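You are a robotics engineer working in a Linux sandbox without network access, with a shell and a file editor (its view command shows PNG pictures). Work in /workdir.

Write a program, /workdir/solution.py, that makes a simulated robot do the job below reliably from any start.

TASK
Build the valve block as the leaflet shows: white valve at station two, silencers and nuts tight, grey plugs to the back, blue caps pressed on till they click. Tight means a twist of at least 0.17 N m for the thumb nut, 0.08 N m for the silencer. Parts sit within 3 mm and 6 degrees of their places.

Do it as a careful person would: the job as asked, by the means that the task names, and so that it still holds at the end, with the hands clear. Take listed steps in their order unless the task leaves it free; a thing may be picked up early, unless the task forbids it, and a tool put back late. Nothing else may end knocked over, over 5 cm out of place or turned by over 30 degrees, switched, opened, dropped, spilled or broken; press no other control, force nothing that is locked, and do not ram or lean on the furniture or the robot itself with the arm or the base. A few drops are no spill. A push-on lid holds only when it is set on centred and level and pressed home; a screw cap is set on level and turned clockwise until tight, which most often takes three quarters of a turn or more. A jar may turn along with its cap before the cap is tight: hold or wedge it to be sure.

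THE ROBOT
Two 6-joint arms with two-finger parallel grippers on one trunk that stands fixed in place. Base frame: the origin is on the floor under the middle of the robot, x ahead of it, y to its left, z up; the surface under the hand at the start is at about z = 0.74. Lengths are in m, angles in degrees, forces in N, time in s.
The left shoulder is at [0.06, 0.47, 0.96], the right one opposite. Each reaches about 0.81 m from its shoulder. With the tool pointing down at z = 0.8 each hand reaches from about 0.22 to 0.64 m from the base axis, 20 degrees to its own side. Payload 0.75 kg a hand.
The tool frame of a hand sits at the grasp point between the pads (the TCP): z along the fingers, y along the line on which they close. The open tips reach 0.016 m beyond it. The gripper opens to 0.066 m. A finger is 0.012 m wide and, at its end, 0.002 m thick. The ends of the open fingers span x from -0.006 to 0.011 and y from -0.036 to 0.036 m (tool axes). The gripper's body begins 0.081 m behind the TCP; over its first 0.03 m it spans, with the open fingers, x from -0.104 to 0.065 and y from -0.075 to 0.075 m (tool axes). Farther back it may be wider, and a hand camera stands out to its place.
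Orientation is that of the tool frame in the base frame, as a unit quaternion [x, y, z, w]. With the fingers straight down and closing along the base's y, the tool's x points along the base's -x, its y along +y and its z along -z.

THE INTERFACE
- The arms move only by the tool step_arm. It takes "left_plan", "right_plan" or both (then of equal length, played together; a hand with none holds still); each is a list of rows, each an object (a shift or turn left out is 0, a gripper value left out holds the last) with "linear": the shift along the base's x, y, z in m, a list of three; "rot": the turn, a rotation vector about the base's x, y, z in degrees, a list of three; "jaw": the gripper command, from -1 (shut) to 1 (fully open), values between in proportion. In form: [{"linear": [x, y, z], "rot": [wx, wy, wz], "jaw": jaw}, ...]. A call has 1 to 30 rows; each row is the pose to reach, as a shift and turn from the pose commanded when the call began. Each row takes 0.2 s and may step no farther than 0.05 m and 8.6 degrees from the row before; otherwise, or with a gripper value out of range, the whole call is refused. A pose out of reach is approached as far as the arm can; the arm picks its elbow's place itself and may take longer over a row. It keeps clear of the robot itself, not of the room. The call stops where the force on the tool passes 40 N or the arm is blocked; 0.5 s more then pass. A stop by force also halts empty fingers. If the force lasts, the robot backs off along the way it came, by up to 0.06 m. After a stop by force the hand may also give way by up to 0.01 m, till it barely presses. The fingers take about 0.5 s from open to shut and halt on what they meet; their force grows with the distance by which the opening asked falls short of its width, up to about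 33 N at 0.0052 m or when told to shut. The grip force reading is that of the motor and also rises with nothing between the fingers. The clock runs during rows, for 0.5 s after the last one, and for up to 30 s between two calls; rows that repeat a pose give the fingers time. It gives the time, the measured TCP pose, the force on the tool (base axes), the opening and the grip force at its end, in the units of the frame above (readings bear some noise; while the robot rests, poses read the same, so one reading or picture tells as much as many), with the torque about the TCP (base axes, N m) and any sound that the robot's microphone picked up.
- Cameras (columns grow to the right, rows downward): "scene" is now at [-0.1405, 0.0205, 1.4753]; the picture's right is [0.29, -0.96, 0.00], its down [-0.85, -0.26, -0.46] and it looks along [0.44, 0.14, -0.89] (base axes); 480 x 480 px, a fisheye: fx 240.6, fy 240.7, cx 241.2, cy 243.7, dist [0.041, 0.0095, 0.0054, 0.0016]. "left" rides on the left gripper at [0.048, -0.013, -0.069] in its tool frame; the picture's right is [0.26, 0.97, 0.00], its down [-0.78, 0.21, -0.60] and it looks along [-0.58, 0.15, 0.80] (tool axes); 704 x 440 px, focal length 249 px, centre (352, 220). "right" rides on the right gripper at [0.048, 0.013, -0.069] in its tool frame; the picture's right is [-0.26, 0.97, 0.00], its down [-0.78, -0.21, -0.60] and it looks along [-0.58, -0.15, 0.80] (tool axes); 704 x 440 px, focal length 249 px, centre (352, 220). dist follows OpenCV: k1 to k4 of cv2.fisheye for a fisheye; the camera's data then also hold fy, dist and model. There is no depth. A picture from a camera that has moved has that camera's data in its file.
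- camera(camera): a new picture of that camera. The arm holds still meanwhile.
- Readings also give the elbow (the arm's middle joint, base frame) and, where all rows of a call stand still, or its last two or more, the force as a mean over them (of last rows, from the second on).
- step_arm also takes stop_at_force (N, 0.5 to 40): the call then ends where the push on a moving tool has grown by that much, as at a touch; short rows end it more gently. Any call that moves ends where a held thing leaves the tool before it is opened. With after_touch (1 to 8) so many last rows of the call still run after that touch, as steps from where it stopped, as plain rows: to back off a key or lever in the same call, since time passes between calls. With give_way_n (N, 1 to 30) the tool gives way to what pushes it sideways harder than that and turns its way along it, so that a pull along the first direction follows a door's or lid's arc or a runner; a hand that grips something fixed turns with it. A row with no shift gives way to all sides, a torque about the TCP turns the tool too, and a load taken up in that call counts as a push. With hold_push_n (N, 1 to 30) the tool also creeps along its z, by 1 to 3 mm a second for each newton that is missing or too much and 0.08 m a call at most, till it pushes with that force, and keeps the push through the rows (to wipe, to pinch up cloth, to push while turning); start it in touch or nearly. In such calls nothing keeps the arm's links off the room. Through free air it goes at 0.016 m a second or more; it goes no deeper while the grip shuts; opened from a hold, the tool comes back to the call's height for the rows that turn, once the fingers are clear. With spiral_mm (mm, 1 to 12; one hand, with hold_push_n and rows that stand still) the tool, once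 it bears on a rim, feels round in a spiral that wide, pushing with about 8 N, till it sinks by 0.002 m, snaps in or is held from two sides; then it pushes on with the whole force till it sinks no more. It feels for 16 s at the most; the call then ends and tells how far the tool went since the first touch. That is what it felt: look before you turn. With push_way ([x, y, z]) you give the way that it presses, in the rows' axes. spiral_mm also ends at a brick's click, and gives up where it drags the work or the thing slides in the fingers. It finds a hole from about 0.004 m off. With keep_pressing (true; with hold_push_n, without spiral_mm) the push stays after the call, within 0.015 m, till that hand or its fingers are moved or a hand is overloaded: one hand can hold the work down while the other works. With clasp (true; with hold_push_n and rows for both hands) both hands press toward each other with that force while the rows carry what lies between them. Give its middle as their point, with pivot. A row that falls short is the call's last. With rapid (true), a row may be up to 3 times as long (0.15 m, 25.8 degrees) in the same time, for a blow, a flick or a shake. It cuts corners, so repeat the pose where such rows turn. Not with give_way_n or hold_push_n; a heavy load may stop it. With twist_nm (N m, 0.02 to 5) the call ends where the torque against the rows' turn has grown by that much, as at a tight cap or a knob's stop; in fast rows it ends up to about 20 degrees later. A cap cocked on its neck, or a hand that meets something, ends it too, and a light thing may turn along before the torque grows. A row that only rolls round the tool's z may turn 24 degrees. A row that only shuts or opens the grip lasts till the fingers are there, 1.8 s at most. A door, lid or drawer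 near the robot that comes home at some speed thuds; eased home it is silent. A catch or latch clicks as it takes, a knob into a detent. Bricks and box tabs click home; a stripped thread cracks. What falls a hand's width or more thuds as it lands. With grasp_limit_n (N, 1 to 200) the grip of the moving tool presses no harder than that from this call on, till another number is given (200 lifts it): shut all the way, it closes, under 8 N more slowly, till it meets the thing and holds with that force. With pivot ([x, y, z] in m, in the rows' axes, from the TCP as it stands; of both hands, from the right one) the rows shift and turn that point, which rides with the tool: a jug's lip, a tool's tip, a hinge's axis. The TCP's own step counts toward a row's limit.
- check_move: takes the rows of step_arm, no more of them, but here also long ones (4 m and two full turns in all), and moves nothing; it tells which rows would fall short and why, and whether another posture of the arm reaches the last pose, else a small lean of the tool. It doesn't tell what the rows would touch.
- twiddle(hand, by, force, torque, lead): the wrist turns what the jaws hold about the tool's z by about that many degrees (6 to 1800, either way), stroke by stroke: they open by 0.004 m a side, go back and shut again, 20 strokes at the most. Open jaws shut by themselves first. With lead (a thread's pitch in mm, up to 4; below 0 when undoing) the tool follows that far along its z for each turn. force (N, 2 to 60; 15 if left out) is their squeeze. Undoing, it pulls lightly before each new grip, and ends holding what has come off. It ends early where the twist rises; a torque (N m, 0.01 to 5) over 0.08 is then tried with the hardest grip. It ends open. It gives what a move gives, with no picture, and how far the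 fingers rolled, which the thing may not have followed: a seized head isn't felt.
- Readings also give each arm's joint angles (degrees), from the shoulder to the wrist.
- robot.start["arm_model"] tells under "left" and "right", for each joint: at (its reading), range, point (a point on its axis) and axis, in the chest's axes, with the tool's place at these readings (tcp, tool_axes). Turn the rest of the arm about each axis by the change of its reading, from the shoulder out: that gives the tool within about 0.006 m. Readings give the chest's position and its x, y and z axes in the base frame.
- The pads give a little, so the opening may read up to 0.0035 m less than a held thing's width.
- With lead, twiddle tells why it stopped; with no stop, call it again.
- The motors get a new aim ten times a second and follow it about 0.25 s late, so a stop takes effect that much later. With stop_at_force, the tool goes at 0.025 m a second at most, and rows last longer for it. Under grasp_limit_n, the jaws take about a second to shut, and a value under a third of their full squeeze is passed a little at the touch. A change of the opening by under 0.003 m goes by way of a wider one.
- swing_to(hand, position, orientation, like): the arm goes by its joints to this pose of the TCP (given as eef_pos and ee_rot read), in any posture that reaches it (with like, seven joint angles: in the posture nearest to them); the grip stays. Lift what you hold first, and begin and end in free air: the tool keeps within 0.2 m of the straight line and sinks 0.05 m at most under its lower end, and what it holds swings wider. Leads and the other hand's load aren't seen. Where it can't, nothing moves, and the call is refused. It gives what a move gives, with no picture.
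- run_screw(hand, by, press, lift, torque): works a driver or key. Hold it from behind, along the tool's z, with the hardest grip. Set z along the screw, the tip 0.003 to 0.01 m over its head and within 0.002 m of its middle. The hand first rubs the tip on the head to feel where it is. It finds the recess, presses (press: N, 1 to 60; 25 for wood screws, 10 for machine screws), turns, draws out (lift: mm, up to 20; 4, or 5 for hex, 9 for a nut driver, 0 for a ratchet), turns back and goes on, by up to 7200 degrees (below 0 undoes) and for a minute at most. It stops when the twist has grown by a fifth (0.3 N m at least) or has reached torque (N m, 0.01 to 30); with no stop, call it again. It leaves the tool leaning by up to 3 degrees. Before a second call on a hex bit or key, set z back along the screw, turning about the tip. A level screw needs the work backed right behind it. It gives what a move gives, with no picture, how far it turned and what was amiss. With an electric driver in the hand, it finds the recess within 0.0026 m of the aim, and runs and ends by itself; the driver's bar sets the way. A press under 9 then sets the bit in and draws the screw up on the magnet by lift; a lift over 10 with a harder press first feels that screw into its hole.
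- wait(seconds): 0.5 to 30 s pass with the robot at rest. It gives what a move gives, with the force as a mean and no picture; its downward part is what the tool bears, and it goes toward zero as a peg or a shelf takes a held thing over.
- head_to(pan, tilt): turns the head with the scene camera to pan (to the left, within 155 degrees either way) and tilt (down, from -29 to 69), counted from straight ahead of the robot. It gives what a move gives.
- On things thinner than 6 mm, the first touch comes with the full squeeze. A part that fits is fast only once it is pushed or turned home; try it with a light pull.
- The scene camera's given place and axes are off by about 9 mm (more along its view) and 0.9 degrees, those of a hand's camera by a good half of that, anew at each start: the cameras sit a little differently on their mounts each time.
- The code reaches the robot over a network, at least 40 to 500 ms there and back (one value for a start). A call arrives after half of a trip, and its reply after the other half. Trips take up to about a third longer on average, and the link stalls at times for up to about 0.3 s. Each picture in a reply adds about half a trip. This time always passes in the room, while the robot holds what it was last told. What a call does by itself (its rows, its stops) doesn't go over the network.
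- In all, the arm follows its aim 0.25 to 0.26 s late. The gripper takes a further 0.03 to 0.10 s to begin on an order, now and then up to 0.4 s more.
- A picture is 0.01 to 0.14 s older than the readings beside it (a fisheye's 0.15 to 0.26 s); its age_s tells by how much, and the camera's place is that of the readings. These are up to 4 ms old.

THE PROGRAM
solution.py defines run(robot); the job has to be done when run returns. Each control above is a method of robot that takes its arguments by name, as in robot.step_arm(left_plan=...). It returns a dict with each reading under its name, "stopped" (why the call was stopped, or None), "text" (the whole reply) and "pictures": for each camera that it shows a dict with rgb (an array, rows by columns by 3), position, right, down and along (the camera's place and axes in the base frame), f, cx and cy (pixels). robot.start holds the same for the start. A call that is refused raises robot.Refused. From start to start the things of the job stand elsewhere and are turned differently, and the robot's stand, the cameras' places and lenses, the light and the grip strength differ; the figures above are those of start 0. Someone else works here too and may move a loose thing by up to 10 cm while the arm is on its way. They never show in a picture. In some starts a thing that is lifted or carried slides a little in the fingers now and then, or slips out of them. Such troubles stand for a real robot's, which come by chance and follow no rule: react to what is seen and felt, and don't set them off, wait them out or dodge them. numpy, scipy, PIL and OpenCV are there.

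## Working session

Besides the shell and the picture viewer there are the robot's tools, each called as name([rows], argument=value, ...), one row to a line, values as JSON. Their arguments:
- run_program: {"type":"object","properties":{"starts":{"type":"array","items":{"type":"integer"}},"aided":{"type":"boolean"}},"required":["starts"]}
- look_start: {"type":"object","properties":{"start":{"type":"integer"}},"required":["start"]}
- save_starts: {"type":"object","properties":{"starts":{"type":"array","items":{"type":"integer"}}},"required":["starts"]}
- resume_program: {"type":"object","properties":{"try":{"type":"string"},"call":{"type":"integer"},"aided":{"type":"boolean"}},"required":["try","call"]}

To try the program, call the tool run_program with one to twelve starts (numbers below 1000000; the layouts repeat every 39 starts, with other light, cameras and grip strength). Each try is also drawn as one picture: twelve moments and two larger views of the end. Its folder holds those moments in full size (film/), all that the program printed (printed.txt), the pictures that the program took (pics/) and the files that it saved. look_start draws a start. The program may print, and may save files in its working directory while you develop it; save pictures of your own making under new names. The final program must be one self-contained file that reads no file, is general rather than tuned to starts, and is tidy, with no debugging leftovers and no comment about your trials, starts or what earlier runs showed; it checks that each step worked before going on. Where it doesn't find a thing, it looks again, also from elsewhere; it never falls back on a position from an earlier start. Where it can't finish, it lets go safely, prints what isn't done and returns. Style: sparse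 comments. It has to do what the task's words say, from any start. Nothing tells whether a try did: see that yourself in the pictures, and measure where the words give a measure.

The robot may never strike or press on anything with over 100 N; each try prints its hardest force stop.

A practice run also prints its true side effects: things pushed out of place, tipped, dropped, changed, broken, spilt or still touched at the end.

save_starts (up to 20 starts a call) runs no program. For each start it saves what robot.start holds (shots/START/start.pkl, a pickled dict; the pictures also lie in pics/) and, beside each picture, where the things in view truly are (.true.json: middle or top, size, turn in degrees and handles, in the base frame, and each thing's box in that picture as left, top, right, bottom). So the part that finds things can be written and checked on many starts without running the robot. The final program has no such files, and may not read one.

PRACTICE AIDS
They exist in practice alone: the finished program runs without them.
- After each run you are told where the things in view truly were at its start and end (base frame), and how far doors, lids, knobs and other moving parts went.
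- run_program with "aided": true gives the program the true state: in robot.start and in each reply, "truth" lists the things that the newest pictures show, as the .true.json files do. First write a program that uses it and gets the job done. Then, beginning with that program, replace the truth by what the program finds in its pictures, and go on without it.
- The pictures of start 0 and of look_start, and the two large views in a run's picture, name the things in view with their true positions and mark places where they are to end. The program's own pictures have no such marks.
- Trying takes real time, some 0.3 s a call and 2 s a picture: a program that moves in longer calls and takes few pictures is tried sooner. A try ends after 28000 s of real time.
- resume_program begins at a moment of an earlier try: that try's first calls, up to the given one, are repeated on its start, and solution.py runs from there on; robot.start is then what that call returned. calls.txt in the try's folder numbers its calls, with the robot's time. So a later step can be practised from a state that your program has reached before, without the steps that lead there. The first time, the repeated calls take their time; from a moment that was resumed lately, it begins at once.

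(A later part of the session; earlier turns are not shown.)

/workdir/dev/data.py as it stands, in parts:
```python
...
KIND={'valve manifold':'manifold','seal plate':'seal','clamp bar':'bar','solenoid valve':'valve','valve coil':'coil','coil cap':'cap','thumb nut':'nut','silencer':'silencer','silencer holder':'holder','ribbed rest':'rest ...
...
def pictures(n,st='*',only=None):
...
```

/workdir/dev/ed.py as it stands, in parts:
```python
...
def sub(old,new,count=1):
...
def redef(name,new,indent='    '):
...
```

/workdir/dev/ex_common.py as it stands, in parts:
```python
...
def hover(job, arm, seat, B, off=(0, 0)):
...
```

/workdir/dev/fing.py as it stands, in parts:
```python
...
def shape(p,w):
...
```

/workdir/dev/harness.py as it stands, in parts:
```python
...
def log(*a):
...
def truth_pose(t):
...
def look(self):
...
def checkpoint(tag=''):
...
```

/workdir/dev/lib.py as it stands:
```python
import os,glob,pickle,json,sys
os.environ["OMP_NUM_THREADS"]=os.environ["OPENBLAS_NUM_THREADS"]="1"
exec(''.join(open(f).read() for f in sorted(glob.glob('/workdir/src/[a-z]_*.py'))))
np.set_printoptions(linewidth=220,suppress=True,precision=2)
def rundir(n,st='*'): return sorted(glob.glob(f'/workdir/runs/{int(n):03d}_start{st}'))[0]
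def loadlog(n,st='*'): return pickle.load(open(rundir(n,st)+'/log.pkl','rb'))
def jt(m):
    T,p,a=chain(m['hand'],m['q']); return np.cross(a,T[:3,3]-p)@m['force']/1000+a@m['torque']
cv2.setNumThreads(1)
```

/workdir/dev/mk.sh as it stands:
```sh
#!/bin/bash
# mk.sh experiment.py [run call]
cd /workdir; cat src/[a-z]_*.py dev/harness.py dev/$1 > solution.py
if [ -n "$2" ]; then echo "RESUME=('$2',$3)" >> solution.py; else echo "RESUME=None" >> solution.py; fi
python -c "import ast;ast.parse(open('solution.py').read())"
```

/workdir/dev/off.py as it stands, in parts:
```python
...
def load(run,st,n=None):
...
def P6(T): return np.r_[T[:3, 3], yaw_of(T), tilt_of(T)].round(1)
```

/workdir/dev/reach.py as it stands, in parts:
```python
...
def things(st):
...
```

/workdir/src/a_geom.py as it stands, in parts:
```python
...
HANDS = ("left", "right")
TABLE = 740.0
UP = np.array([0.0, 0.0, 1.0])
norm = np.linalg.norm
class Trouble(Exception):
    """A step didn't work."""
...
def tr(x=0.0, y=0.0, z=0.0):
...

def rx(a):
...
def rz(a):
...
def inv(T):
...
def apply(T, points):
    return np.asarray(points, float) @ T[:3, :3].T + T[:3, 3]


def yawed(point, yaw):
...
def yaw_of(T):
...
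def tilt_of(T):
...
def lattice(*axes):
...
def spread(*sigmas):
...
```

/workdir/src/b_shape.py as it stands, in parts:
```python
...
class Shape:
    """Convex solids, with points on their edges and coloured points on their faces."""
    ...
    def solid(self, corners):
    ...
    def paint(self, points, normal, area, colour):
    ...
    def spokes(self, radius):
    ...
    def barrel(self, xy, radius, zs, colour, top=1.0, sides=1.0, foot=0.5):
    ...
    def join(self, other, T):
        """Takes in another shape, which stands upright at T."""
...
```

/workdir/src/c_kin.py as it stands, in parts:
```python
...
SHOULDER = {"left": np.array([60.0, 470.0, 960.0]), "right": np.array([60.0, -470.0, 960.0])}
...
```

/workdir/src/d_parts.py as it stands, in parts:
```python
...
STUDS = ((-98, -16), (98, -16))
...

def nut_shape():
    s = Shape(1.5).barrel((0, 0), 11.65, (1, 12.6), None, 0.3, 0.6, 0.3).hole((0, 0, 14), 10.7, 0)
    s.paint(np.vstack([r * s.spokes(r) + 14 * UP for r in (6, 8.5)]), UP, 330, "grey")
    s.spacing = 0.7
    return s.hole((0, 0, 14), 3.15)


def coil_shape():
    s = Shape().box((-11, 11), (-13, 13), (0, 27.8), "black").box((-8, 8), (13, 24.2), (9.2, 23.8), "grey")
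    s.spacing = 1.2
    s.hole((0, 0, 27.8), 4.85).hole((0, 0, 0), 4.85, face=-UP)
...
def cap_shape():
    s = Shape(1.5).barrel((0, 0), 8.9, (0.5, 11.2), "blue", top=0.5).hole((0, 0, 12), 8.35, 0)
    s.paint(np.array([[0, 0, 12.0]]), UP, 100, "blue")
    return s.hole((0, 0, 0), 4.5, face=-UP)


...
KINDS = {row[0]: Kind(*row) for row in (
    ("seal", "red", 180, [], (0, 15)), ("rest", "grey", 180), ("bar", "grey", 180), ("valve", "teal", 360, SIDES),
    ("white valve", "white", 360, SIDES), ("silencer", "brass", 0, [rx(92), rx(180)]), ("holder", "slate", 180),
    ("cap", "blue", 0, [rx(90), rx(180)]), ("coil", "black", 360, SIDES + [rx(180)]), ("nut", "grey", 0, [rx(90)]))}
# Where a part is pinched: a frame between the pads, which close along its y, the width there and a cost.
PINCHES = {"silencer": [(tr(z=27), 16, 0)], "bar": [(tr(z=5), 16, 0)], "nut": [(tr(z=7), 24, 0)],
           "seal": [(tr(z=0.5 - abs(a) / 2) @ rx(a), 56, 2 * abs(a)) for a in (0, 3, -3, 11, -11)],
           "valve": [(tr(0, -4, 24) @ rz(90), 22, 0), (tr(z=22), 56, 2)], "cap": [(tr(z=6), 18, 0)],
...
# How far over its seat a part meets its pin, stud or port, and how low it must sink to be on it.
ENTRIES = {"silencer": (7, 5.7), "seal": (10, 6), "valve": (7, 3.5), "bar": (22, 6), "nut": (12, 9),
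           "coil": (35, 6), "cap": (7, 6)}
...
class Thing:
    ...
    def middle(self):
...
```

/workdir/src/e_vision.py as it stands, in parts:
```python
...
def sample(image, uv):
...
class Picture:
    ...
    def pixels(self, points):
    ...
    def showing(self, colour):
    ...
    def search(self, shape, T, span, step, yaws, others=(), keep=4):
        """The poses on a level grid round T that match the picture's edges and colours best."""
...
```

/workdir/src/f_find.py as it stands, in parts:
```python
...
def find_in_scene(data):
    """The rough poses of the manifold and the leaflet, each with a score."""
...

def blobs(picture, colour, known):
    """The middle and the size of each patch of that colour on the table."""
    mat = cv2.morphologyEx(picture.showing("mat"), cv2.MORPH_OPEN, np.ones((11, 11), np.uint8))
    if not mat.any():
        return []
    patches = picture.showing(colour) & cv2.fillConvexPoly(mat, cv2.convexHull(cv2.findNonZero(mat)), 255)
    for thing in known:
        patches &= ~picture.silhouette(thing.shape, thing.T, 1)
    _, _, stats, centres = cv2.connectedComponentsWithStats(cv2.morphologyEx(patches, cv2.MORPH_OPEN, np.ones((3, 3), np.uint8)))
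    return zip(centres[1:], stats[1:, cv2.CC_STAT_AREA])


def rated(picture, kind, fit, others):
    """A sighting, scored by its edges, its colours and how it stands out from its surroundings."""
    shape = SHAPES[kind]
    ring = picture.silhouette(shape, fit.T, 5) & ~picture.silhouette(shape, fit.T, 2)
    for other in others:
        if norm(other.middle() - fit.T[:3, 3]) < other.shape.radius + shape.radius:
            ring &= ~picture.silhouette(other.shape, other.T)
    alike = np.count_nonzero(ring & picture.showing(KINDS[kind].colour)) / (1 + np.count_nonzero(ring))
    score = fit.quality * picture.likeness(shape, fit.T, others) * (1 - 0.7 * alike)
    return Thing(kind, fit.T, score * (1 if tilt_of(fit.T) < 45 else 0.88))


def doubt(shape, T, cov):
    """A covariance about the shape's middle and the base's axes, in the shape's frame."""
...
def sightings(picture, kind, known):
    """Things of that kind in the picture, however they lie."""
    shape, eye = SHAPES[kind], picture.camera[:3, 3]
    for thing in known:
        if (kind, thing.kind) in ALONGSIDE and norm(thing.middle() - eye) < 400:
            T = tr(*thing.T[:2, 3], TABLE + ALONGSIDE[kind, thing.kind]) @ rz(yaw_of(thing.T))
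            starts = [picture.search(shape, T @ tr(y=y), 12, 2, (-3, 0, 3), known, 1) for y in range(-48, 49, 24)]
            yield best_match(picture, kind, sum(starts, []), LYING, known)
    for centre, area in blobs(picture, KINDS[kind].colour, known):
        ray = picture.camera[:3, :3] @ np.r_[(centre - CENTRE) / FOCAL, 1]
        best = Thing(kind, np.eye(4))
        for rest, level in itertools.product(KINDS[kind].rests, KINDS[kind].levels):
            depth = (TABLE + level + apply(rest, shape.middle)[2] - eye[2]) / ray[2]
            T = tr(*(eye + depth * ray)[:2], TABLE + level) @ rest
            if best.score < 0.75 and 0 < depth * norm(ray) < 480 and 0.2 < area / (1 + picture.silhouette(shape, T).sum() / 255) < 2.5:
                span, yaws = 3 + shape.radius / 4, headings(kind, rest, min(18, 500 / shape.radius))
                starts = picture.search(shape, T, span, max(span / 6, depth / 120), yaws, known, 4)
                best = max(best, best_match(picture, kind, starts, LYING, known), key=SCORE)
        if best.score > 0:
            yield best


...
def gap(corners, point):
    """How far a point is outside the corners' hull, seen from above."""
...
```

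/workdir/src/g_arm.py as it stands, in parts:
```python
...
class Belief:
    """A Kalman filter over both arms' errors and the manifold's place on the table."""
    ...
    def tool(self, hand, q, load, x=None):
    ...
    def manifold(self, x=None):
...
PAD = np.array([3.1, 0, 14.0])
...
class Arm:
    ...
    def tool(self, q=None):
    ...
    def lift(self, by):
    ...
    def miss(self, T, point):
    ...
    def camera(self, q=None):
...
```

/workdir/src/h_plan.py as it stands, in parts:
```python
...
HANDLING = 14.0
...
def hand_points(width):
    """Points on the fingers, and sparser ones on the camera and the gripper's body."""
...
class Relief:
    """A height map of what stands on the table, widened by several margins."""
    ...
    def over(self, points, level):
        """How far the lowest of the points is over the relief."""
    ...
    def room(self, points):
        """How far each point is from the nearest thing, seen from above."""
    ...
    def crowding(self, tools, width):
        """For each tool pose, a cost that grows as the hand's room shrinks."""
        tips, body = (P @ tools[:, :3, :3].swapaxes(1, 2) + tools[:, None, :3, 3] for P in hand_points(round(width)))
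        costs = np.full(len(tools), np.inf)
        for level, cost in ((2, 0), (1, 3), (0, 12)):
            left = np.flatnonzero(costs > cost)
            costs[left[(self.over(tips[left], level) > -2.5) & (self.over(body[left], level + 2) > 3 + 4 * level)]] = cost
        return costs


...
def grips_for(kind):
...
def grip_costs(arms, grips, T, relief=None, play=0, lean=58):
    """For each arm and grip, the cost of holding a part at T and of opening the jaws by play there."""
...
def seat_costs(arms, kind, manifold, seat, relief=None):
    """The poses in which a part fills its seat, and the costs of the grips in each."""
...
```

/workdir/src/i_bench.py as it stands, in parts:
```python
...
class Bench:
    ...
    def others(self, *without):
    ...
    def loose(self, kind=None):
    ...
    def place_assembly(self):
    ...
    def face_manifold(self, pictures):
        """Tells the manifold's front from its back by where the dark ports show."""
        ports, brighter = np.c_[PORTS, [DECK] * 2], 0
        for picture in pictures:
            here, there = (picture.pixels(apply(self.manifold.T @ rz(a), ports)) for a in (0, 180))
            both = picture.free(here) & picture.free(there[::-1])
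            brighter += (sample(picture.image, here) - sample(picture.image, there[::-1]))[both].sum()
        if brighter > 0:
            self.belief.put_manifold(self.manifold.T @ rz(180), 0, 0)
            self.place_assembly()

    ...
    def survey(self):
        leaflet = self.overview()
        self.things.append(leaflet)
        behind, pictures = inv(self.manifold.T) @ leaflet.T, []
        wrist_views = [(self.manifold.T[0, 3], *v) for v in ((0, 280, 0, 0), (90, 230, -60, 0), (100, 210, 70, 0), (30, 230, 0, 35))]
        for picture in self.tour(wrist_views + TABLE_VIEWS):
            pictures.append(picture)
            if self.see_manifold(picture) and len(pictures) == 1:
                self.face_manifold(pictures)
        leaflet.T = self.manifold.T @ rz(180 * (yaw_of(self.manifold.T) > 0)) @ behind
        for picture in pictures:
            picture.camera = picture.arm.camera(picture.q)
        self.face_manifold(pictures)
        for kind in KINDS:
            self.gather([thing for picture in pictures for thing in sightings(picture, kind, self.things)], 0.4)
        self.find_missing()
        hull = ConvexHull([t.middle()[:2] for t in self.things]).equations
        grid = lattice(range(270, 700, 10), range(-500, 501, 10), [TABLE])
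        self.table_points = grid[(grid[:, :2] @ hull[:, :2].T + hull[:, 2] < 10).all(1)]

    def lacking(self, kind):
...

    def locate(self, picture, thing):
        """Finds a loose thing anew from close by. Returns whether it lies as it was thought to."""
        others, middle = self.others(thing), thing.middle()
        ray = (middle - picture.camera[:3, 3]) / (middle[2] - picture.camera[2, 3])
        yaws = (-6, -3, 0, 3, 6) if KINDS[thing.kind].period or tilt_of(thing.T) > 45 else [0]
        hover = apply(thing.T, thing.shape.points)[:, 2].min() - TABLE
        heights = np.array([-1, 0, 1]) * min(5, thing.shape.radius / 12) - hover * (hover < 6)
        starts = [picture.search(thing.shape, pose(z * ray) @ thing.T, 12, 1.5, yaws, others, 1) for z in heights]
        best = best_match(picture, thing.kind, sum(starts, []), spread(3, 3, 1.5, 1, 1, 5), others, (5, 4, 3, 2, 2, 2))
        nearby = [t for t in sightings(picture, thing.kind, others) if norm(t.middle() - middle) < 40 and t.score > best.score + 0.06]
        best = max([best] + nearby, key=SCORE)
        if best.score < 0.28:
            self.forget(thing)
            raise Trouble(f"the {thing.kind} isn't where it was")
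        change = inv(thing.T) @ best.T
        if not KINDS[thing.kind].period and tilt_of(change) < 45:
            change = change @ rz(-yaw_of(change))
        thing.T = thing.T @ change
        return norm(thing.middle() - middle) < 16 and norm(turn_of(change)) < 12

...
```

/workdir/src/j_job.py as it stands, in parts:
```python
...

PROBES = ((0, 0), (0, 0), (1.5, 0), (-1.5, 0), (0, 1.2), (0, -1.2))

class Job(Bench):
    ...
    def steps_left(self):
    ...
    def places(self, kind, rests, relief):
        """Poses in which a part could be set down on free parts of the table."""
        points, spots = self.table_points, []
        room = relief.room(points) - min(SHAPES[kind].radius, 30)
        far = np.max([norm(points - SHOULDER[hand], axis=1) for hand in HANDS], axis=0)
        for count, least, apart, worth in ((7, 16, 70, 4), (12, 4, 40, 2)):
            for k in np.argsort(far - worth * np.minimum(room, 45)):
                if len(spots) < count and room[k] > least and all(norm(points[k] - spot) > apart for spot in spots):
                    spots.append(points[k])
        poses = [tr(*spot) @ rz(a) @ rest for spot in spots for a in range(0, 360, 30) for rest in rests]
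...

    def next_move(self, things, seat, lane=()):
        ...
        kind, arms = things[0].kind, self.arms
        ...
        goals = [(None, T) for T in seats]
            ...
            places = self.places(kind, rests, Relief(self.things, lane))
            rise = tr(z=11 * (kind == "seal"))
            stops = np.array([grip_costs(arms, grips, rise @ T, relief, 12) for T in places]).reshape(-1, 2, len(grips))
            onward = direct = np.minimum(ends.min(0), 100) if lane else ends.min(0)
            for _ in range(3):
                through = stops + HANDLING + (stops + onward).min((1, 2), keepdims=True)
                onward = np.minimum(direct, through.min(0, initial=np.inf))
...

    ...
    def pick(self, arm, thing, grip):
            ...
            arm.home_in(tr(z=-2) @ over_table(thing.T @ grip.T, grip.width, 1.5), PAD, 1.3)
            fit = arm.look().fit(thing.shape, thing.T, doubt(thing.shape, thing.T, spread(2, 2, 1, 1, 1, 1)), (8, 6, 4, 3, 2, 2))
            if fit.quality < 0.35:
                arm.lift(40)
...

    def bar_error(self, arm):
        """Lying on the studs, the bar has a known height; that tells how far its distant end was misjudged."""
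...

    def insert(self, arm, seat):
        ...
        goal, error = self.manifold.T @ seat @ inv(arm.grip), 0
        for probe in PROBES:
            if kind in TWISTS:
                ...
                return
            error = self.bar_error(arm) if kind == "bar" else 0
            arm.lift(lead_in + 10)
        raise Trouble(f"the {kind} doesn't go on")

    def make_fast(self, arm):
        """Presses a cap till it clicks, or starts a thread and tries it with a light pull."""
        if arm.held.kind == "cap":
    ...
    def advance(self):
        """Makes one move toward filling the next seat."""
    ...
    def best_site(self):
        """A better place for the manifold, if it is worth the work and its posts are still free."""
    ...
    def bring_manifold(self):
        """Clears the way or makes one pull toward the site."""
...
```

```bash
cd /workdir/dev && cat > /tmp/e4.py <<'EOF'
from ed import *
redef('nut_shape','''
def nut_shape():
    s = Shape(1.5).barrel((0, 0), 11.65, (4.5, 12.6), None, 0.3, 0.6, 0.3).hole((0, 0, 14), 10.7, 0)
    s.barrel((0, 0), 7, (0, 3.6), None, 0, 0.3, 2).hole((0, 0, 3.6), 10.7, 0, 0.5, -UP)
    for z, face in ((14, UP), (0, -UP)):
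        s.paint(np.vstack([r * s.spokes(r) + z * UP for r in (5.5, 8.5)]), face, 330, "grey")
    s.paint(11.7 * s.spokes(6) + 8 * UP, s.spokes(6), 60, "grey")
    s.spacing = 0.7
    return s.hole((0, 0, 14), 3.15).hole((0, 0, 0), 3.5, face=-UP).solid(lattice((-7, 7), (-7, 7), (3, 14)))
''','')
sub('''return s.hole((0, 0, 0), 4.5, face=-UP)''','''return s.hole((0, 0, 0), 4.5, 0, 2, -UP)''')
sub('''("nut", "grey", 0, [rx(90)])''','''("nut", "grey", 0, [rx(90), rx(180)])''')
sub('''    return Thing(kind, fit.T, score * (1 if tilt_of(fit.T) < 45 else 0.88))
''','''    # A nut or cap that lies upside down shows all the edges of an upright one, and more.
    tilt = tilt_of(fit.T)
    return Thing(kind, fit.T, score * (1 if tilt < 45 else 1.15 if tilt > 135 and kind in ("nut", "cap") else 0.88))
''')
sub('''            if best.score < 0.75 and 0 < depth''','''            if (best.score < 0.75 or rest[2, 2] < -0.9) and 0 < depth''')
sub('''        hover = apply(thing.T, thing.shape.points)[:, 2].min() - TABLE
        heights = np.array([-1, 0, 1]) * min(5, thing.shape.radius / 12) - hover * (hover < 6)
''','''        heights = np.array([-1, 0, 1]) * min(5, thing.shape.radius / 12) - self.hover(thing)
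''')
sub('''    def locate(self''','''    def hover(self, thing):
        """How far a thing is thought to be over the table or the holder that must be bearing it."""
        height = apply(thing.T, thing.shape.points)[:, 2].min() - TABLE
        holders = [apply(t.T, t.shape.points) for t in self.things if t.kind == "holder"]
        if thing.kind == "silencer" and tilt_of(thing.T) < 20 and any(gap(P, thing.middle()) < 0 for P in holders):
            return height - 7
        return height * (height < 6)

    def locate(self''')
sub('''        return norm(thing.middle() - middle) < 16 and''','''        return abs(self.hover(thing)) < 5.5 and norm(thing.middle() - middle) < 16 and''')
sub('''            fit = arm.look().fit(thing.shape, thing.T, doubt(thing.shape, thing.T, spread(2, 2, 1, 1, 1, 1)), (8, 6, 4, 3, 2, 2))
            if fit.quality < 0.35:''','''            cov = doubt(thing.shape, thing.T, spread(2, 2, 1, 1, 1, 1))
            fit = arm.look().fit(thing.shape, thing.T, cov, (8, 6, 4, 3, 2, 2), self.others(thing))
            if fit.quality < 0.33:''')
redef('bar_error','''
    def depth_error(self, arm, seat):
        """A part that has missed rests at a known height, which tells how far its distance was misjudged."""
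        kind, eye = arm.held.kind, arm.camera()[:3, 3]
        holes = apply(arm.tool() @ arm.grip, [(x * (kind == "bar"), 0, 0) for x, _ in STUDS])
        hole = max(holes, key=lambda p: norm(p - eye))
        off = hole[2] - (TABLE + seat[2, 3] + ENTRIES[kind][0] - 0.5)
        return (hole - eye) / (hole - eye)[2] * off * (1.5 < abs(off) < 5)
''')
sub('''self.bar_error(arm) if kind == "bar" else 0''','''self.depth_error(arm, seat) * (attempt % 2 == 1 or kind == "bar")''')
sub('''        for probe in PROBES:''','''        for attempt, probe in enumerate(PROBES):''')
sub('''PROBES = ((0, 0), (0, 0), (1.5''','''PROBES = ((0, 0), (0, 0), (0, 0), (1.5''')
sub('''"valve": (7, 3.5)''','''"valve": (6, 3.5)''')
sub('''            arm.lift(lead_in + 10)
''','''            arm.lift(lead_in + 10)
            if kind == "nut" and attempt and -miss[2] < 2 and norm(miss[:2]) < 2:
                arm.grip = arm.grip @ tr(z=14) @ rx(180)
                raise Trouble("the nut is upside down")
''')
sub('''[(tr(z=0.5 - abs(a) / 2) @ rx(a), 56, 2 * abs(a)) for a in (0, 3, -3, 11, -11)]''','''[(tr(x, 0, 0.5 - abs(a) / 2) @ rx(a), 56, 2 * abs(a) + abs(x) / 4) for x in (0, 28, -28) for a in (0, 3, -3, 10, -10)]''')
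EOF
python - < /tmp/e4.py
cat > plansim.py <<'EOF'
from off import *
import time
def layout(s,rng):
    seen={}
    for f in glob.glob(f'/workdir/shots/{s}/pics/*.true.json'):
        d=json.load(open(f)); d=d['things'] if isinstance(d,dict) else d
        for t in d: seen[(t['name'],tuple(t['centre']))]=t
    job=load('038',8); job.belief.x[:]=rng.normal(size=45)*np.r_[Belief.ARM,Belief.ARM,0,0,0]*0.8
    th=[Thing(KIND[t['name']],truth_pose(t)) for t in seen.values() if t['name'] in KIND and t['tilt']<45 and KIND[t['name']] not in('rest','holder','silencer','leaflet')]
    M=[t for t in th if t.kind=='manifold'][0]; th.remove(M); job.belief.x[42:]=*M.T[:2,3],yaw_of(M.T); job.things=[job.manifold]+th; job.place_assembly()
    job.loose('valve')[1].kind='white valve'
    F=M.T@rz(180*(yaw_of(M.T)>0)); job.things.append(Thing('leaflet',F@tr(y=240)))
    seal,bar=job.loose('seal'),job.loose('bar')
    if not seal: return None
    job.things.append(Thing('rest',tr(*(0.64*seal[0].T[:2,3]+0.36*bar[0].T[:2,3]),TABLE)@rz(yaw_of(seal[0].T))))
    x0=min(t.T[0,3] for t in th)
    for k in ('holder','silencer','nut','cap','coil','valve'):
        while job.lacking(k):
            r=KINDS[k].rests[int(k=='silencer' and rng.random()<0.15)]
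            t=Thing(k,F@tr(rng.uniform(100,340),rng.uniform(-220,0))@rz(rng.uniform(0,360))@r)
            if t.T[0,3]>x0 and Relief(job.things).room(apply(t.T,t.shape.points)).min()>18: job.things.append(t)
    job.table_points=table_points(job.things) if 'table_points' in globals() else None
    if job.table_points is None:
        hull = ConvexHull([t.middle()[:2] for t in job.things]).equations
        grid = lattice(range(270, 700, 10), range(-500, 501, 10), [TABLE])
        job.table_points = grid[(grid[:, :2] @ hull[:, :2].T + hull[:, 2] < 10).all(1)]
    return job
def sim(s,seed,topple=0):
    rng=np.random.default_rng(s+1000*seed); job=layout(s,rng); out=[]
    if job is None: return print(s,'no truth')
    def carry(m):
        if m is None: out.append('NOWAY:'+job.steps_left()[0][0]+('(lane)' if job.site is not None else '')); raise StopIteration
        A=m.thing.T@m.grip.T; B=(m.place if m.seat is None else job.manifold.T@m.seat)@m.grip.T
        if rng.random()<topple:
            rests=KINDS[m.thing.kind].rests
            for _ in range(200):
                T=tr(*(m.thing.middle()[:2]+rng.normal(size=2)*40),TABLE)@rz(rng.uniform(0,360))@rests[rng.integers(len(rests))]
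                if T[0,3]>job.table_points[:,0].min()-40 and Relief(job.others(m.thing)).room(apply(T,m.thing.shape.edges[:,:3])).min()>1: m.thing.T=T; out.append('!%s%s'%(m.thing.kind[:3],P6(T)[[0,1,4]].astype(int).tolist())); return
        la,lb=round(180-tilt_of(A)),round(180-tilt_of(B))
        if m.seat is None: m.thing.T=tr(*rng.normal(size=2)*2.5)@yawed(m.place[:3,3],rng.normal())@m.place; out.append('%s:%s%d>%d'%(m.thing.kind[:3],m.arm.hand[0],la,lb) if max(la,lb)>25 or m.thing.kind in('seal','bar') else m.thing.kind[:3])
        else:
            m.thing.seat=m.seat; job.belief.x[42:]+=rng.normal(size=3)*[1,1,.3]; job.place_assembly()
            if lb>16 or m.thing.kind=='seal': out.append('%s=%s%d%s'%(m.thing.kind[:3],m.arm.hand[0],lb,'o'*int(abs(apply(m.grip.T,PAD)[0])>20)))
    def drag(stud,by): out.append('DRAG%d'%norm((job.site-job.manifold.T)[:2,3])); job.belief.x[42:]=np.r_[job.site[:2,3],yaw_of(job.site)]+rng.normal(size=3)*[5,7,2]; job.place_assembly(); job.site=None
    job.carry_out,job.drag=carry,drag; t=time.time(); job.site=job.best_site(); m0=P6(job.manifold.T)[[0,1,3]].astype(int).tolist()
    try:
        while job.steps_left():
            job.advance() if job.site is None else job.bring_manifold()
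            if len(out)>50: out.append('LOOP'); break
    except StopIteration: pass
    print(s,m0,'%ds'%(time.time()-t),' '.join(out),flush=True); return job
if len(sys.argv)>2:
    for s in eval(sys.argv[1]): sim(s,int(sys.argv[2]),float(sys.argv[3]) if len(sys.argv)>3 else 0)
EOF
cat > /tmp/e5.py <<'EOF'
from ed import *
sub('''        far = np.max([norm(points - SHOULDER[hand], axis=1) for hand in HANDS], axis=0)
        for count, least, apart, worth in ((7, 16, 70, 4), (12, 4, 40, 2)):
''','''        left, right = (np.maximum(520, norm(points - SHOULDER[hand], axis=1)) for hand in HANDS)
        both = np.maximum(left, right)
        for far, count, least, apart, worth in ((both, 5, 16, 70, 4), (both, 9, 4, 40, 2), (left, 11, 16, 70, 4), (right, 13, 16, 70, 4)):
''')
sub('''            rise = tr(z=11 * (kind == "seal"))
            stops = np.array([grip_costs(arms, grips, rise @ T, relief, 12) for T in places]).reshape(-1, 2, len(grips))
''','''            puts, again = (np.array([grip_costs(arms, grips, shift @ T, relief, play) for T in places]).reshape(-1, 2, len(grips))
                           for shift, play in ((tr(z=11 * (kind == "seal")), 12), (tr(x=6), 16)))
''')
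sub('''through = stops + HANDLING + (stops + onward).min((1, 2), keepdims=True)''','''through = puts + HANDLING + (again + onward).min((1, 2), keepdims=True)''')
EOF
python - < /tmp/e5.py; (python plansim.py "range(0,39,2)" 0 > /tmp/p0.txt 2>&1 &) ; timeout 570 python plansim.py "range(1,39,2)" 0 > /tmp/p1.txt 2>&1; sleep 5; sort -n /tmp/p0.txt /tmp/p1.txt | cut -c1-220
```

```text
0 [514, 14, -101] 32s whi cap DRAG73 sil sil:r47>45 sea=r22 bar:r0>0 nut coi cap=l22
1 [542, -31, -112] 23s coi coi cap cap nut DRAG135 sil sea=r8 val:l30>30 val=l23 coi cap
2 [429, -34, -94] 41s sil sea=r8 val val nut NOWAY:nut
3 [529, 29, -95] 35s cap cap cap DRAG93 sil sea=r22 NOWAY:white valve
4 [489, -61, -88] 33s cap cap cap cap DRAG52 sil sea=r8 val NOWAY:valve
5 [486, -35, -89] 16s cap DRAG50 sil sea=r8 whi=l22 val:l30>30 nut coi=l23 coi
6 [553, 8, -101] 22s coi cap DRAG93 sil sea=r22 val=l22 bar:r0>0 nut coi=l23 coi cap=l22
7 [440, -107, -89] 41s cap cap DRAG31 sil sil sil:r40>52 sea=r0 val whi val val coi coi coi coi
8 [412, -42, -92] 25s sil sea=r0 whi val val nut coi NOWAY:coil
9 [464, 64, -92] 46s sil sea:r15>15 sea=l8 bar:r0>0 NOWAY:nut
10 [464, -23, -90] 25s sil sea=r15 val val nut coi=l23 coi coi cap=r22 cap cap
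11 [491, 21, -91] 45s cap cap DRAG30 sil:l47>45 sil:r40>52 sea=r22 whi val=l22 nut bar:r0>0 bar:l30>30 coi=l22 coi cap=l23
12 [548, 40, -73] 23s cap nut nut DRAG110 sil sea=r22 bar:r15>15 nut coi=l22 cap=l23
13 [510, 7, -81] 29s coi cap cap sil sil DRAG70 sea=r15 NOWAY:valve
14 [584, 24, -93] 22s coi cap cap cap DRAG135 sil sea=r15o val=l22 NOWAY:bar
15 [483, 51, -90] 23s cap cap sil DRAG50 sea=r22o bar:r30>30 NOWAY:coil
16 [485, -130, -90] 42s bar:r0>0 cap cap nut sil DRAG52 sea=r0 val=l30 whi val NOWAY:valve
17 [571, -145, 91] 48s NOWAY:silencer
18 [553, 51, -74] 56s whi cap cap cap cap DRAG135 sil sil:r40>52 sea=r22o val bar:r8>8 nut NOWAY:nut
19 [435, 70, -90] 23s sea:r0>0 sea=l0 bar:r0>0 nut NOWAY:coil
20 [500, -92, -87] 27s cap cap cap DRAG73 sil sea=r0 NOWAY:white valve
21 [567, 47, -90] 29s cap cap cap nut sil nut DRAG130 sil sea=r22 val bar:r8>8 nut NOWAY:coil
22 [468, -187, -87] 22s sea=r0 val NOWAY:white valve
23 [524, -41, -91] 31s cap cap cap nut DRAG93 sil sea:r10>10 sea=r8 whi=l30 NOWAY:valve
24 [488, -34, -67] 26s cap nut DRAG52 sil sea=r8 val=l22 NOWAY:valve
25 [521, 67, -81] 20s cap cap nut sil sil DRAG90 sea=r15 whi:l38>38 val:l37>37 nut
26 [468, -136, -85] 25s nut cap DRAG52 sil sea=r0 val whi val val:l30>30 coi coi coi coi=r22
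27 [488, 22, -90] 24s coi DRAG30 sil sea=r15 val=l22 nut NOWAY:coil
28 [480, 32, -89] 21s sil sea=r23o val nut bar:r0>0 nut coi=l22 NOWAY:coil
29 [535, -84, 80] 30s cap cap nut nut DRAG93 sil sea=r8 val whi val=l22 coi coi coi
30 [485, 20, -90] 19s sil sea=r23 val=l22 val cap bar:r0>0 coi=l30 NOWAY:coil
32 [444, 53, -88] 19s sil sea=r22 bar:r0>0 nut NOWAY:coil
34 [566, -89, -94] 34s val cap cap cap nut sil DRAG135 sil sea=r0 whi=l30 val val nut coi coi:l30>30 cap
36 [493, -69, -84] 37s cap DRAG52 sil sil sil:r47>45 sea=r0 whi:r52>52 val val nut coi coi
```

```bash
cd /workdir/dev && pkill -f plansim; python - <<'EOF'
s=open('plansim.py').read()
s=s.replace("""; raise StopIteration
""","""; why(job,out); raise StopIteration
""").replace("def sim(","""def why(job,out):
    kind,seat=job.steps_left()[0]; g=grips_for(kind); f=lambda a:np.round(a,0).tolist()
    out.append('M%s seat %s free %s lost %s'%(f(P6(job.manifold.T)[[0,1,3]]),f(seat_costs(job.arms,kind,job.manifold.T,seat,Relief(job.things))[1].min((0,2))),f(seat_costs(job.arms,kind,job.manifold.T,seat)[1].min((0,2))),None))
    for t in job.loose(kind): out.append('| %s pick %s free %s'%(f(P6(t.T)[[0,1,3,4]]),f(grip_costs(job.arms,g,t.T,Relief(job.others(t)),12).min(1)),f(grip_costs(job.arms,g,t.T).min(1))))
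def sim(""").replace("job.carry_out,job.drag=carry,drag;","job.carry_out,job.drag,job.forget=carry,drag,lambda t:None;")
open('plansim.py','w').write(s)
EOF
(python plansim.py "2,3,8,17,14" 0 > /tmp/p0.txt 2>&1 &) ; timeout 570 python plansim.py "4,9,13,19,20,22" 0 > /tmp/p1.txt 2>&1; sleep 15; sort -n /tmp/p0.txt /tmp/p1.txt | sed 's/s .*NOWAY//' | cut -c1-330
```

```text
2 [429, -34, -94] 50:nut M[428.0, -35.0, -94.0] seat [inf, 0.0] free [inf, 0.0] lost None | [320.0, -140.0, 53.0, 0.0] pick [inf, inf] free [8.0, 0.0]
3 [529, 29, -95] 37:white valve M[449.0, 62.0, -89.0] seat [1.0, 18.0] free [0.0, 18.0] lost None | [696.0, 217.0, -20.0, 0.0] pick [inf, inf] free [16.0, inf]
4 [489, -61, -88] 50:valve M[444.0, -28.0, -92.0] seat [inf, 2.0] free [21.0, 0.0] lost None | [628.0, 84.0, -152.0, 0.0] pick [inf, inf] free [17.0, inf]
8 [412, -42, -92] 26:coil M[415.0, -45.0, -93.0] seat [24.0, 0.0] free [20.0, 0.0] lost None | [662.0, 248.0, -177.0, 0.0] pick [inf, inf] free [8.0, inf]
9 [464, 64, -92] 42:nut M[468.0, 67.0, -92.0] seat [inf, inf] free [inf, inf] lost None | [348.0, -107.0, 95.0, 0.0] pick [6.0, 0.0] free [6.0, 0.0]
13 [510, 7, -81] 32:valve M[435.0, 7.0, -87.0] seat [13.0, 1.0] free [10.0, 1.0] lost None | [667.0, 257.0, 110.0, 0.0] pick [inf, inf] free [8.0, inf]
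14 [584, 24, -93] 25:bar M[452.0, 64.0, -90.0] seat [0.0, inf] free [0.0, 11.0] lost None | [559.0, -317.0, -78.0, 0.0] pick [inf, 0.0] free [inf, 0.0]
17 [571, -145, 91] 56:silencer M[571.0, -145.0, 91.0] seat [inf, inf] free [inf, inf] lost None | [466.0, -378.0, -81.0, 0.0] pick [inf, 0.0] free [inf, 0.0]
19 [435, 70, -90] 21:coil M[430.0, 70.0, -90.0] seat [1.0, 14.0] free [1.0, 14.0] lost None | [526.0, 68.0, -89.0, 0.0] pick [inf, inf] free [5.0, inf] | [645.0, 283.0, -135.0, 0.0] pick [inf, inf] free [3.0, inf]
20 [500, -92, -87] 37:white valve M[431.0, -70.0, -90.0] seat [12.0, 1.0] free [12.0, 1.0] lost None | [639.0, 122.0, -160.0, 0.0] pick [inf, inf] free [19.0, inf]
22 [468, -187, -87] 25:white valve M[471.0, -186.0, -86.0] seat [inf, 1.0] free [inf, 0.0] lost None | [615.0, -11.0, -50.0, 0.0] pick [inf, inf] free [48.0, 17.0]
```

```bash
cd /workdir/dev && cat > /tmp/t.py <<'EOF'
from plansim import *
L={}
for s in range(39):
    d=pickle.load(open(f'/workdir/shots/{s}/start.pkl','rb'))['pictures']['scene']
    (M,a),(T,b)=find_in_scene(d); job=layout(s,np.random.default_rng(s))
    if job:
        F=job.manifold.T; F=F@rz(180*(yaw_of(F)>0)); L[s]=T; print(s,round(b,2),P6(inv(F)@T)[[0,1,3]].round().astype(int),end=' | ')
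pickle.dump(L,open('leaflets.pkl','wb'))
job=layout(8,np.random.default_rng(8)); t=[t for t in job.loose('coil') if t.T[0,3]>650][0]; g=grips_for('coil')
c=grip_costs(job.arms,g,t.T)[0]; rel=Relief(job.others(t)); print()
for k in np.flatnonzero(np.isfinite(c)):
    T=t.T@g[k].T; tips,body=(apply(T,P) for P in hand_points(g[k].width+12)); print(g[k].width,round(180-tilt_of(T)),round(c[k]),round(rel.over(tips,0)),round(rel.over(body,2)),round(body[:,2].min()-740))
EOF
python - < /tmp/t.py
```

```text
Still running in the background as job /tmp/bash_jobs.1000/b0f383acf299 (pid 6870).
```

```bash
kill -- -$(cat /tmp/bash_jobs.1000/b0f383acf299/pid); cd /workdir/dev && sed -i 's/while job.lacking(k):/while job.lacking(k)>0:/' plansim.py && python - <<'EOF'
s=open('plansim.py').read()
s=s.replace("t.shape.points)).min()>18: job.things.append(t)","t.shape.points)).min()>rng.uniform(5,60): job.things.append(t)").replace("if t.T[0,3]>x0 and","if t.T[0,3]>min(x0,M.T[0,3]-170) and")
open('plansim.py','w').write(s)
EOF
timeout 200 python -u - < /tmp/t.py
```

```text
0 0.8 [-223  249  -19] | 1 0.71 [-87 198  46] | 2 0.84 [-46 263   4] | 3 0.77 [-30 258 -19] | 4 0.68 [-24 302 -44] | 5 0.79 [-35 275   2] | 6 0.64 [ 21  71 -12] | 7 0.74 [ 37 288 -14] | 8 0.69 [-123  240   -9] | 9 0.77 [-21 320 -30] | 10 0.77 [-99 264 -13] | 11 0.68 [-88 319  -7] | 12 0.76 [-73 264 -41] | 13 0.74 [-46 270 -21] | 14 0.65 [-69 273 -27] | 15 0.65 [-98 159  -1] | 16 0.79 [115 335  -6] | 17 0.69 [-33  44  -9] | 18 0.73 [-62 248 -27] | 19 0.78 [-35 315 -25] | 20 0.66 [-24 484 -26] | 21 0.79 [ 21 245 -29] | 22 0.72 [  3 284  10] | 23 0.7 [-53 303 -36] | 24 0.64 [ 34 106 -23] | 25 0.68 [-162  474   17] | 26 0.74 [ 51 244 -11] | 27 0.79 [-12 284   1] | 28 0.82 [  2 306  -9] | 29 0.63 [ 70 257  26] | 30 0.73 [-116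  240  -19] | 31 0.89 [103 294   7] | 32 0.91 [-43 263  -4] | 33 0.76 [-106  322  -24] | 34 0.78 [-61 200 -10] | 35 0.8 [-18 265 -20] | 36 0.66 [137 268 -15] | 37 0.62 [130 224  24] | 38 0.7 [-35  97   3] | 
37 15 11 13 -152 69
37 23 8 12 -150 62
37 30 12 12 -130 45
37 38 17 11 -96 26
37 45 23 11 -74 7
37 52 30 11 -59 -11
37 53 30 11 -62 16
37 45 23 11 -91 28
37 38 16 11 -108 40
37 30 11 12 -127 52
37 23 8 12 -151 63
37 15 25 13 -153 72
```

```bash
cd /workdir/dev && cat > /tmp/t.py <<'EOF'
from off import *
done=set()
for d in sorted(glob.glob('/workdir/runs/*/log.pkl')):
    st=d.split('start')[1].split('/')[0]
    if st in done: continue
    try: L=pickle.load(open(d,'rb')); T={}
    except Exception: continue
    if not isinstance(L,dict): continue
    for p in L.get('pics',[])[:20]:
        for t in p.get('truth') or []:
            T.setdefault(t['name'],t)
    if 'leaflet' in T and 'valve manifold' in T:
        done.add(st); F=truth_pose(T['valve manifold']); F=F@rz(180*(yaw_of(F)>0)); b=[x[1] for x in L['pics'][min(19,len(L['pics'])-1)].get('things',[]) if x[0]=='leaflet']
        print(st,P6(F)[[0,1,3]],P6(inv(F)@truth_pose(T['leaflet']))[[0,1,3]],T['leaflet'].get('size'),b and P6(inv(F)@b[0])[[0,1,3]])
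EOF
timeout 200 python -u - < /tmp/t.py; grep -l leaflet ../shots/*/pics/*.true.json | wc -l
```

```text
8 [412. -42. -92.] [-20.3 295.5  13. ] [0.42, 0.193, 0.265] []
31 [410. -16. -96.] [ 85.4 297.6   9. ] [0.42, 0.193, 0.265] []
14 [584.  24. -93.] [  8.4 241.8  -2. ] [0.42, 0.193, 0.265] []
17 [ 571. -145.  -89.] [ 39.6 205.3  -9. ] [0.42, 0.193, 0.265] [ 48.6 187.8  -9.2]
21 [567.  47. -90.] [ 88. 241. -15.] [0.42, 0.193, 0.265] [ 91.  232.7 -14.7]
23 [524. -41. -91.] [ 47.3 326.9  -1. ] [0.42, 0.193, 0.265] [ 31.7 342.9  -1.5]
3 [529.  29. -95.] [ 73.7 270.5   2. ] [0.42, 0.193, 0.265] [ 54.7 251.1   1.2]
38 [541. -29. -93.] [-60.1 287.2   7. ] [0.42, 0.193, 0.265] [-61.8 268.1   3.4]
7 [ 440. -107.  -89.] [ 23.1 290.6  -9. ] [0.42, 0.193, 0.265] [ 34.8 291.4 -11. ]
0 [ 514.   14. -101.] [-87.  227.6  11. ] [0.42, 0.193, 0.265] [-81.1 224.7  11.2]
3
```

```bash
cd /workdir/dev && cat > /tmp/t.py <<'EOF'
from off import *
import time
for run,st in (('027',17),('027',21),('027',23),('027',3),('027',38),('027',7),('038',0),('038',8),('038',14)):
    P=list(pictures(run,st,range(43))); job=load(run,st); L=[t for t in job.things if t.kind=='leaflet'][0]
    true=truth_pose([t for p in P for t in p.rec['truth'] if t['name']=='leaflet'][0]); out=[]; t0=time.time()
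    for p in P:
        p.camera=job.arms[HANDS.index(p.rec['hand'])].camera(p.rec['q'])
        starts=p.search(L.shape,L.T,36,4,range(-6,7,2),[job.manifold],2) if len(L.shape.skin) else [L.T@tr(x,y) for x in (-16,0,16) for y in (-16,0,16)]
        f=max((p.fit(L.shape,T,spread(15,15,1,.2,.2,3),(10,8,6,4,3,2,2,2),[job.manifold]) for T in starts),key=lambda f:f.quality*f.seen)
        out.append((round(f.quality*f.seen),round(f.quality,2),P6(inv(true)@f.T)[[0,1,3]].tolist()))
    print(st,round(time.time()-t0),P6(inv(true)@L.T)[[0,1,3]],sorted(out)[::-1][:4])
EOF
timeout 500 python -u - < /tmp/t.py | sed 's/np.float64//g'; python show.py 027:38 4 0.5 6 8 10 12 20 22 30 41 plain
```

```text
17 2 [ 11.7 -15.9  -0.2] [(71, (0.8), [14.8, -1.7, -0.4]), (62, (0.62), [15.3, -1.5, -0.6]), (60, (0.6), [16.4, -1.4, -0.5]), (58, (0.6), [15.5, 1.1, -0.4])]
21 2 [ 5.1 -7.3  0.3] [(62, (0.68), [-3.1, 4.5, 0.1]), (60, (0.72), [-2.0, 7.6, -0.6]), (59, (0.6), [-0.2, 7.1, -0.4]), (54, (0.62), [-12.9, 3.7, -0.0])]
23 2 [-15.9  15.8  -0.5] [(59, (0.89), [-3.5, 10.7, 0.4]), (52, (0.58), [-12.0, 17.5, 0.9]), (50, (0.78), [-7.7, 11.7, 0.5]), (50, (0.48), [-12.5, 8.1, 0.8])]
3 2 [-19.7 -18.7  -0.8] [(64, (0.71), [-7.0, 1.8, 0.6]), (48, (0.59), [-6.3, 4.3, -0.5]), (47, (0.58), [-19.5, 0.7, 0.6]), (46, (0.61), [-25.0, -0.0, -0.4])]
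38 2 [ -4.  -18.8  -3.6] [(59, (0.68), [1.9, 2.7, -0.7]), (52, (0.74), [6.0, -2.1, -0.3]), (52, (0.57), [-8.9, 1.8, -0.6]), (50, (0.55), [2.6, 6.9, -0.9])]
7 2 [11.4  2.6 -2. ] [(64, (0.77), [5.6, 6.4, -0.7]), (57, (0.58), [9.9, 4.4, -1.1]), (51, (0.6), [11.7, 7.0, -0.9]), (47, (0.53), [8.7, 4.3, -0.5])]
0 2 [ 2.  -5.3 -0.7] [(61, (0.68), [3.3, 5.9, -1.0]), (59, (0.64), [5.6, 7.6, -0.0]), (56, (0.54), [3.7, 3.4, -0.4]), (52, (0.75), [12.7, 4.3, -0.6])]
8 2 [-1.4 -0.4 -0.4] [(62, (0.67), [0.7, 10.0, -0.4]), (59, (0.65), [-16.1, 10.3, 1.1]), (47, (0.58), [12.8, 9.8, -0.4]), (47, (0.54), [12.1, 13.4, -0.5])]
14 3 [ 1.3  5.7 -0. ] [(62, (0.61), [-8.9, 15.6, -0.2]), (61, (0.7), [3.6, 11.6, -0.1]), (61, (0.51), [0.3, 11.4, -0.1]), (58, (0.54), [-13.1, 12.3, 0.4])]
```

View /tmp/a.png

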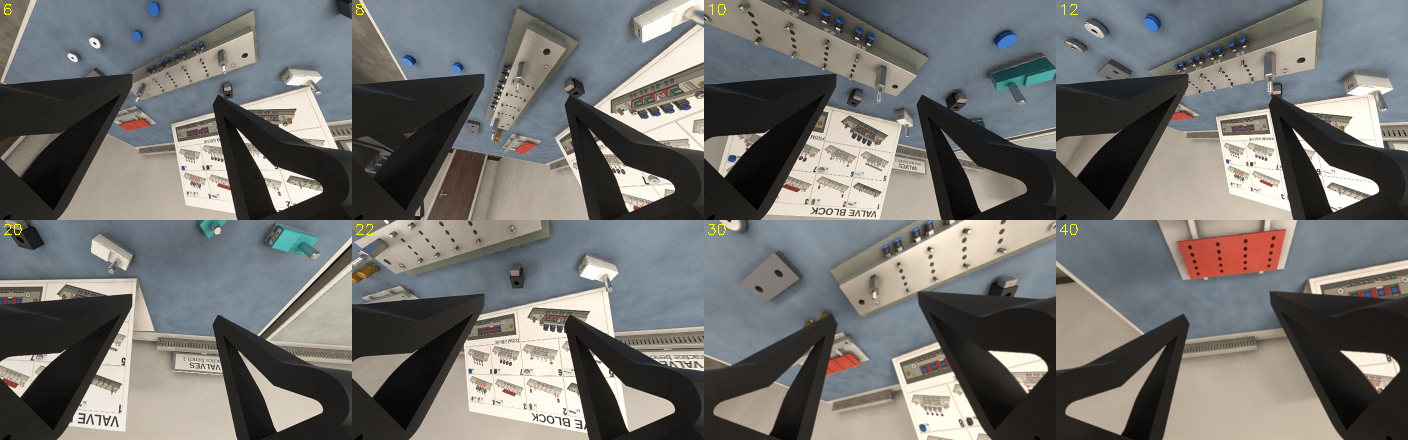

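```bash
cd /workdir/dev && cat > /tmp/e6.py <<'EOF'
from ed import *
sub('''def blobs(picture''','''def place_leaflet(pictures, T):
    """Moves the leaflet till the mat shows just outside its foot and its sides, and not inside them."""
    options = np.array([T @ tr(x, y) @ rz(a) for x, y, a in lattice(range(-28, 29, 4), range(-27, 28, 3), range(-5, 6))])

    def mat(out):
        sides = [(side * (210 + out), 0.36 * z - 97, z) for side in (-1, 1) for z in range(5, 100, 10)]
        P = apply(options, np.vstack([lattice(range(-200, 201, 20), [-97 - out], [0]), sides]))
        return sum(sample(picture.showing("mat"), picture.pixels(P)).mean((1, 2)) for picture in pictures)

    return options[np.argmax(mat(3) - mat(-3) + mat(8) - mat(-8))]


def blobs(picture''')
sub('''    return np.asarray(points, float) @ T[:3, :3].T + T[:3, 3]
''','''    """The points moved by one pose, or by each of many."""
    return np.asarray(points, float) @ T[..., :3, :3].swapaxes(-1, -2) + (T[:3, 3] if T.ndim == 2 else T[:, None, :3, 3])
''')
sub('''(P @ tools[:, :3, :3].swapaxes(1, 2) + tools[:, None, :3, 3] for P in''','''(apply(tools, P) for P in''')
sub('''        leaflet.T = self.manifold.T @ rz(180 * (yaw_of(self.manifold.T) > 0)) @ behind
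        for picture in pictures:
            picture.camera = picture.arm.camera(picture.q)
''','''        for picture in pictures:
            picture.camera = picture.arm.camera(picture.q)
        leaflet.T = place_leaflet(pictures, self.manifold.T @ rz(180 * (yaw_of(self.manifold.T) > 0)) @ behind)
''')
EOF
python - < /tmp/e6.py; cat > /tmp/t.py <<'EOF'
from off import *
import time
for run,st in (('027',17),('027',21),('027',23),('027',3),('027',38),('027',7),('038',0),('038',8),('038',14)):
    P=list(pictures(run,st,range(43))); job=load(run,st); L=[t for t in job.things if t.kind=='leaflet'][0]
    true=truth_pose([t for p in P for t in p.rec['truth'] if t['name']=='leaflet'][0]); out=[]; t0=time.time()
    M=truth_pose([t for p in P for t in p.rec['truth'] if t['name']=='valve manifold'][0]); true=job.manifold.T@inv(M)@true
    for p in P: p.camera=job.arms[HANDS.index(p.rec['hand'])].camera(p.rec['q'])
    print(st,P6(inv(true)@L.T)[[0,1,3]],P6(inv(true)@place_leaflet(P,L.T))[[0,1,3]],round(time.time()-t0))
EOF
timeout 500 python -u - < /tmp/t.py
cat > ex2.py <<'EOF'
def main(job):
    job.survey(); checkpoint('survey')
EOF
./mk.sh ex2.py
```

```text
17 [ -23.7 -409.7  179.5] [ -15.7 -418.7  179.5] 1
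21 [ 8.  -8.   0.1] [0.  1.  0.1] 1
23 [-12.3  12.1  -1.1] [-0.6 -3.1 -0.1] 1
3 [-11.  -16.   -1.5] [-2.6 -1.2 -0.5] 1
38 [ -3.7 -12.   -3.9] [ 5.1 -0.6  0.1] 1
7 [ 0.7  0.5 -1. ] [-3.4 -2.4 -0. ] 1
0 [-2.1 -5.8 -0.7] [ 2.   0.2 -0.7] 1
8 [ 4.3 -8.  -1.3] [ 4.5 -2.  -1.3] 1
14 [ 0.1 -1.1  0.3] [-3.9 -1.1  0.3] 1
```

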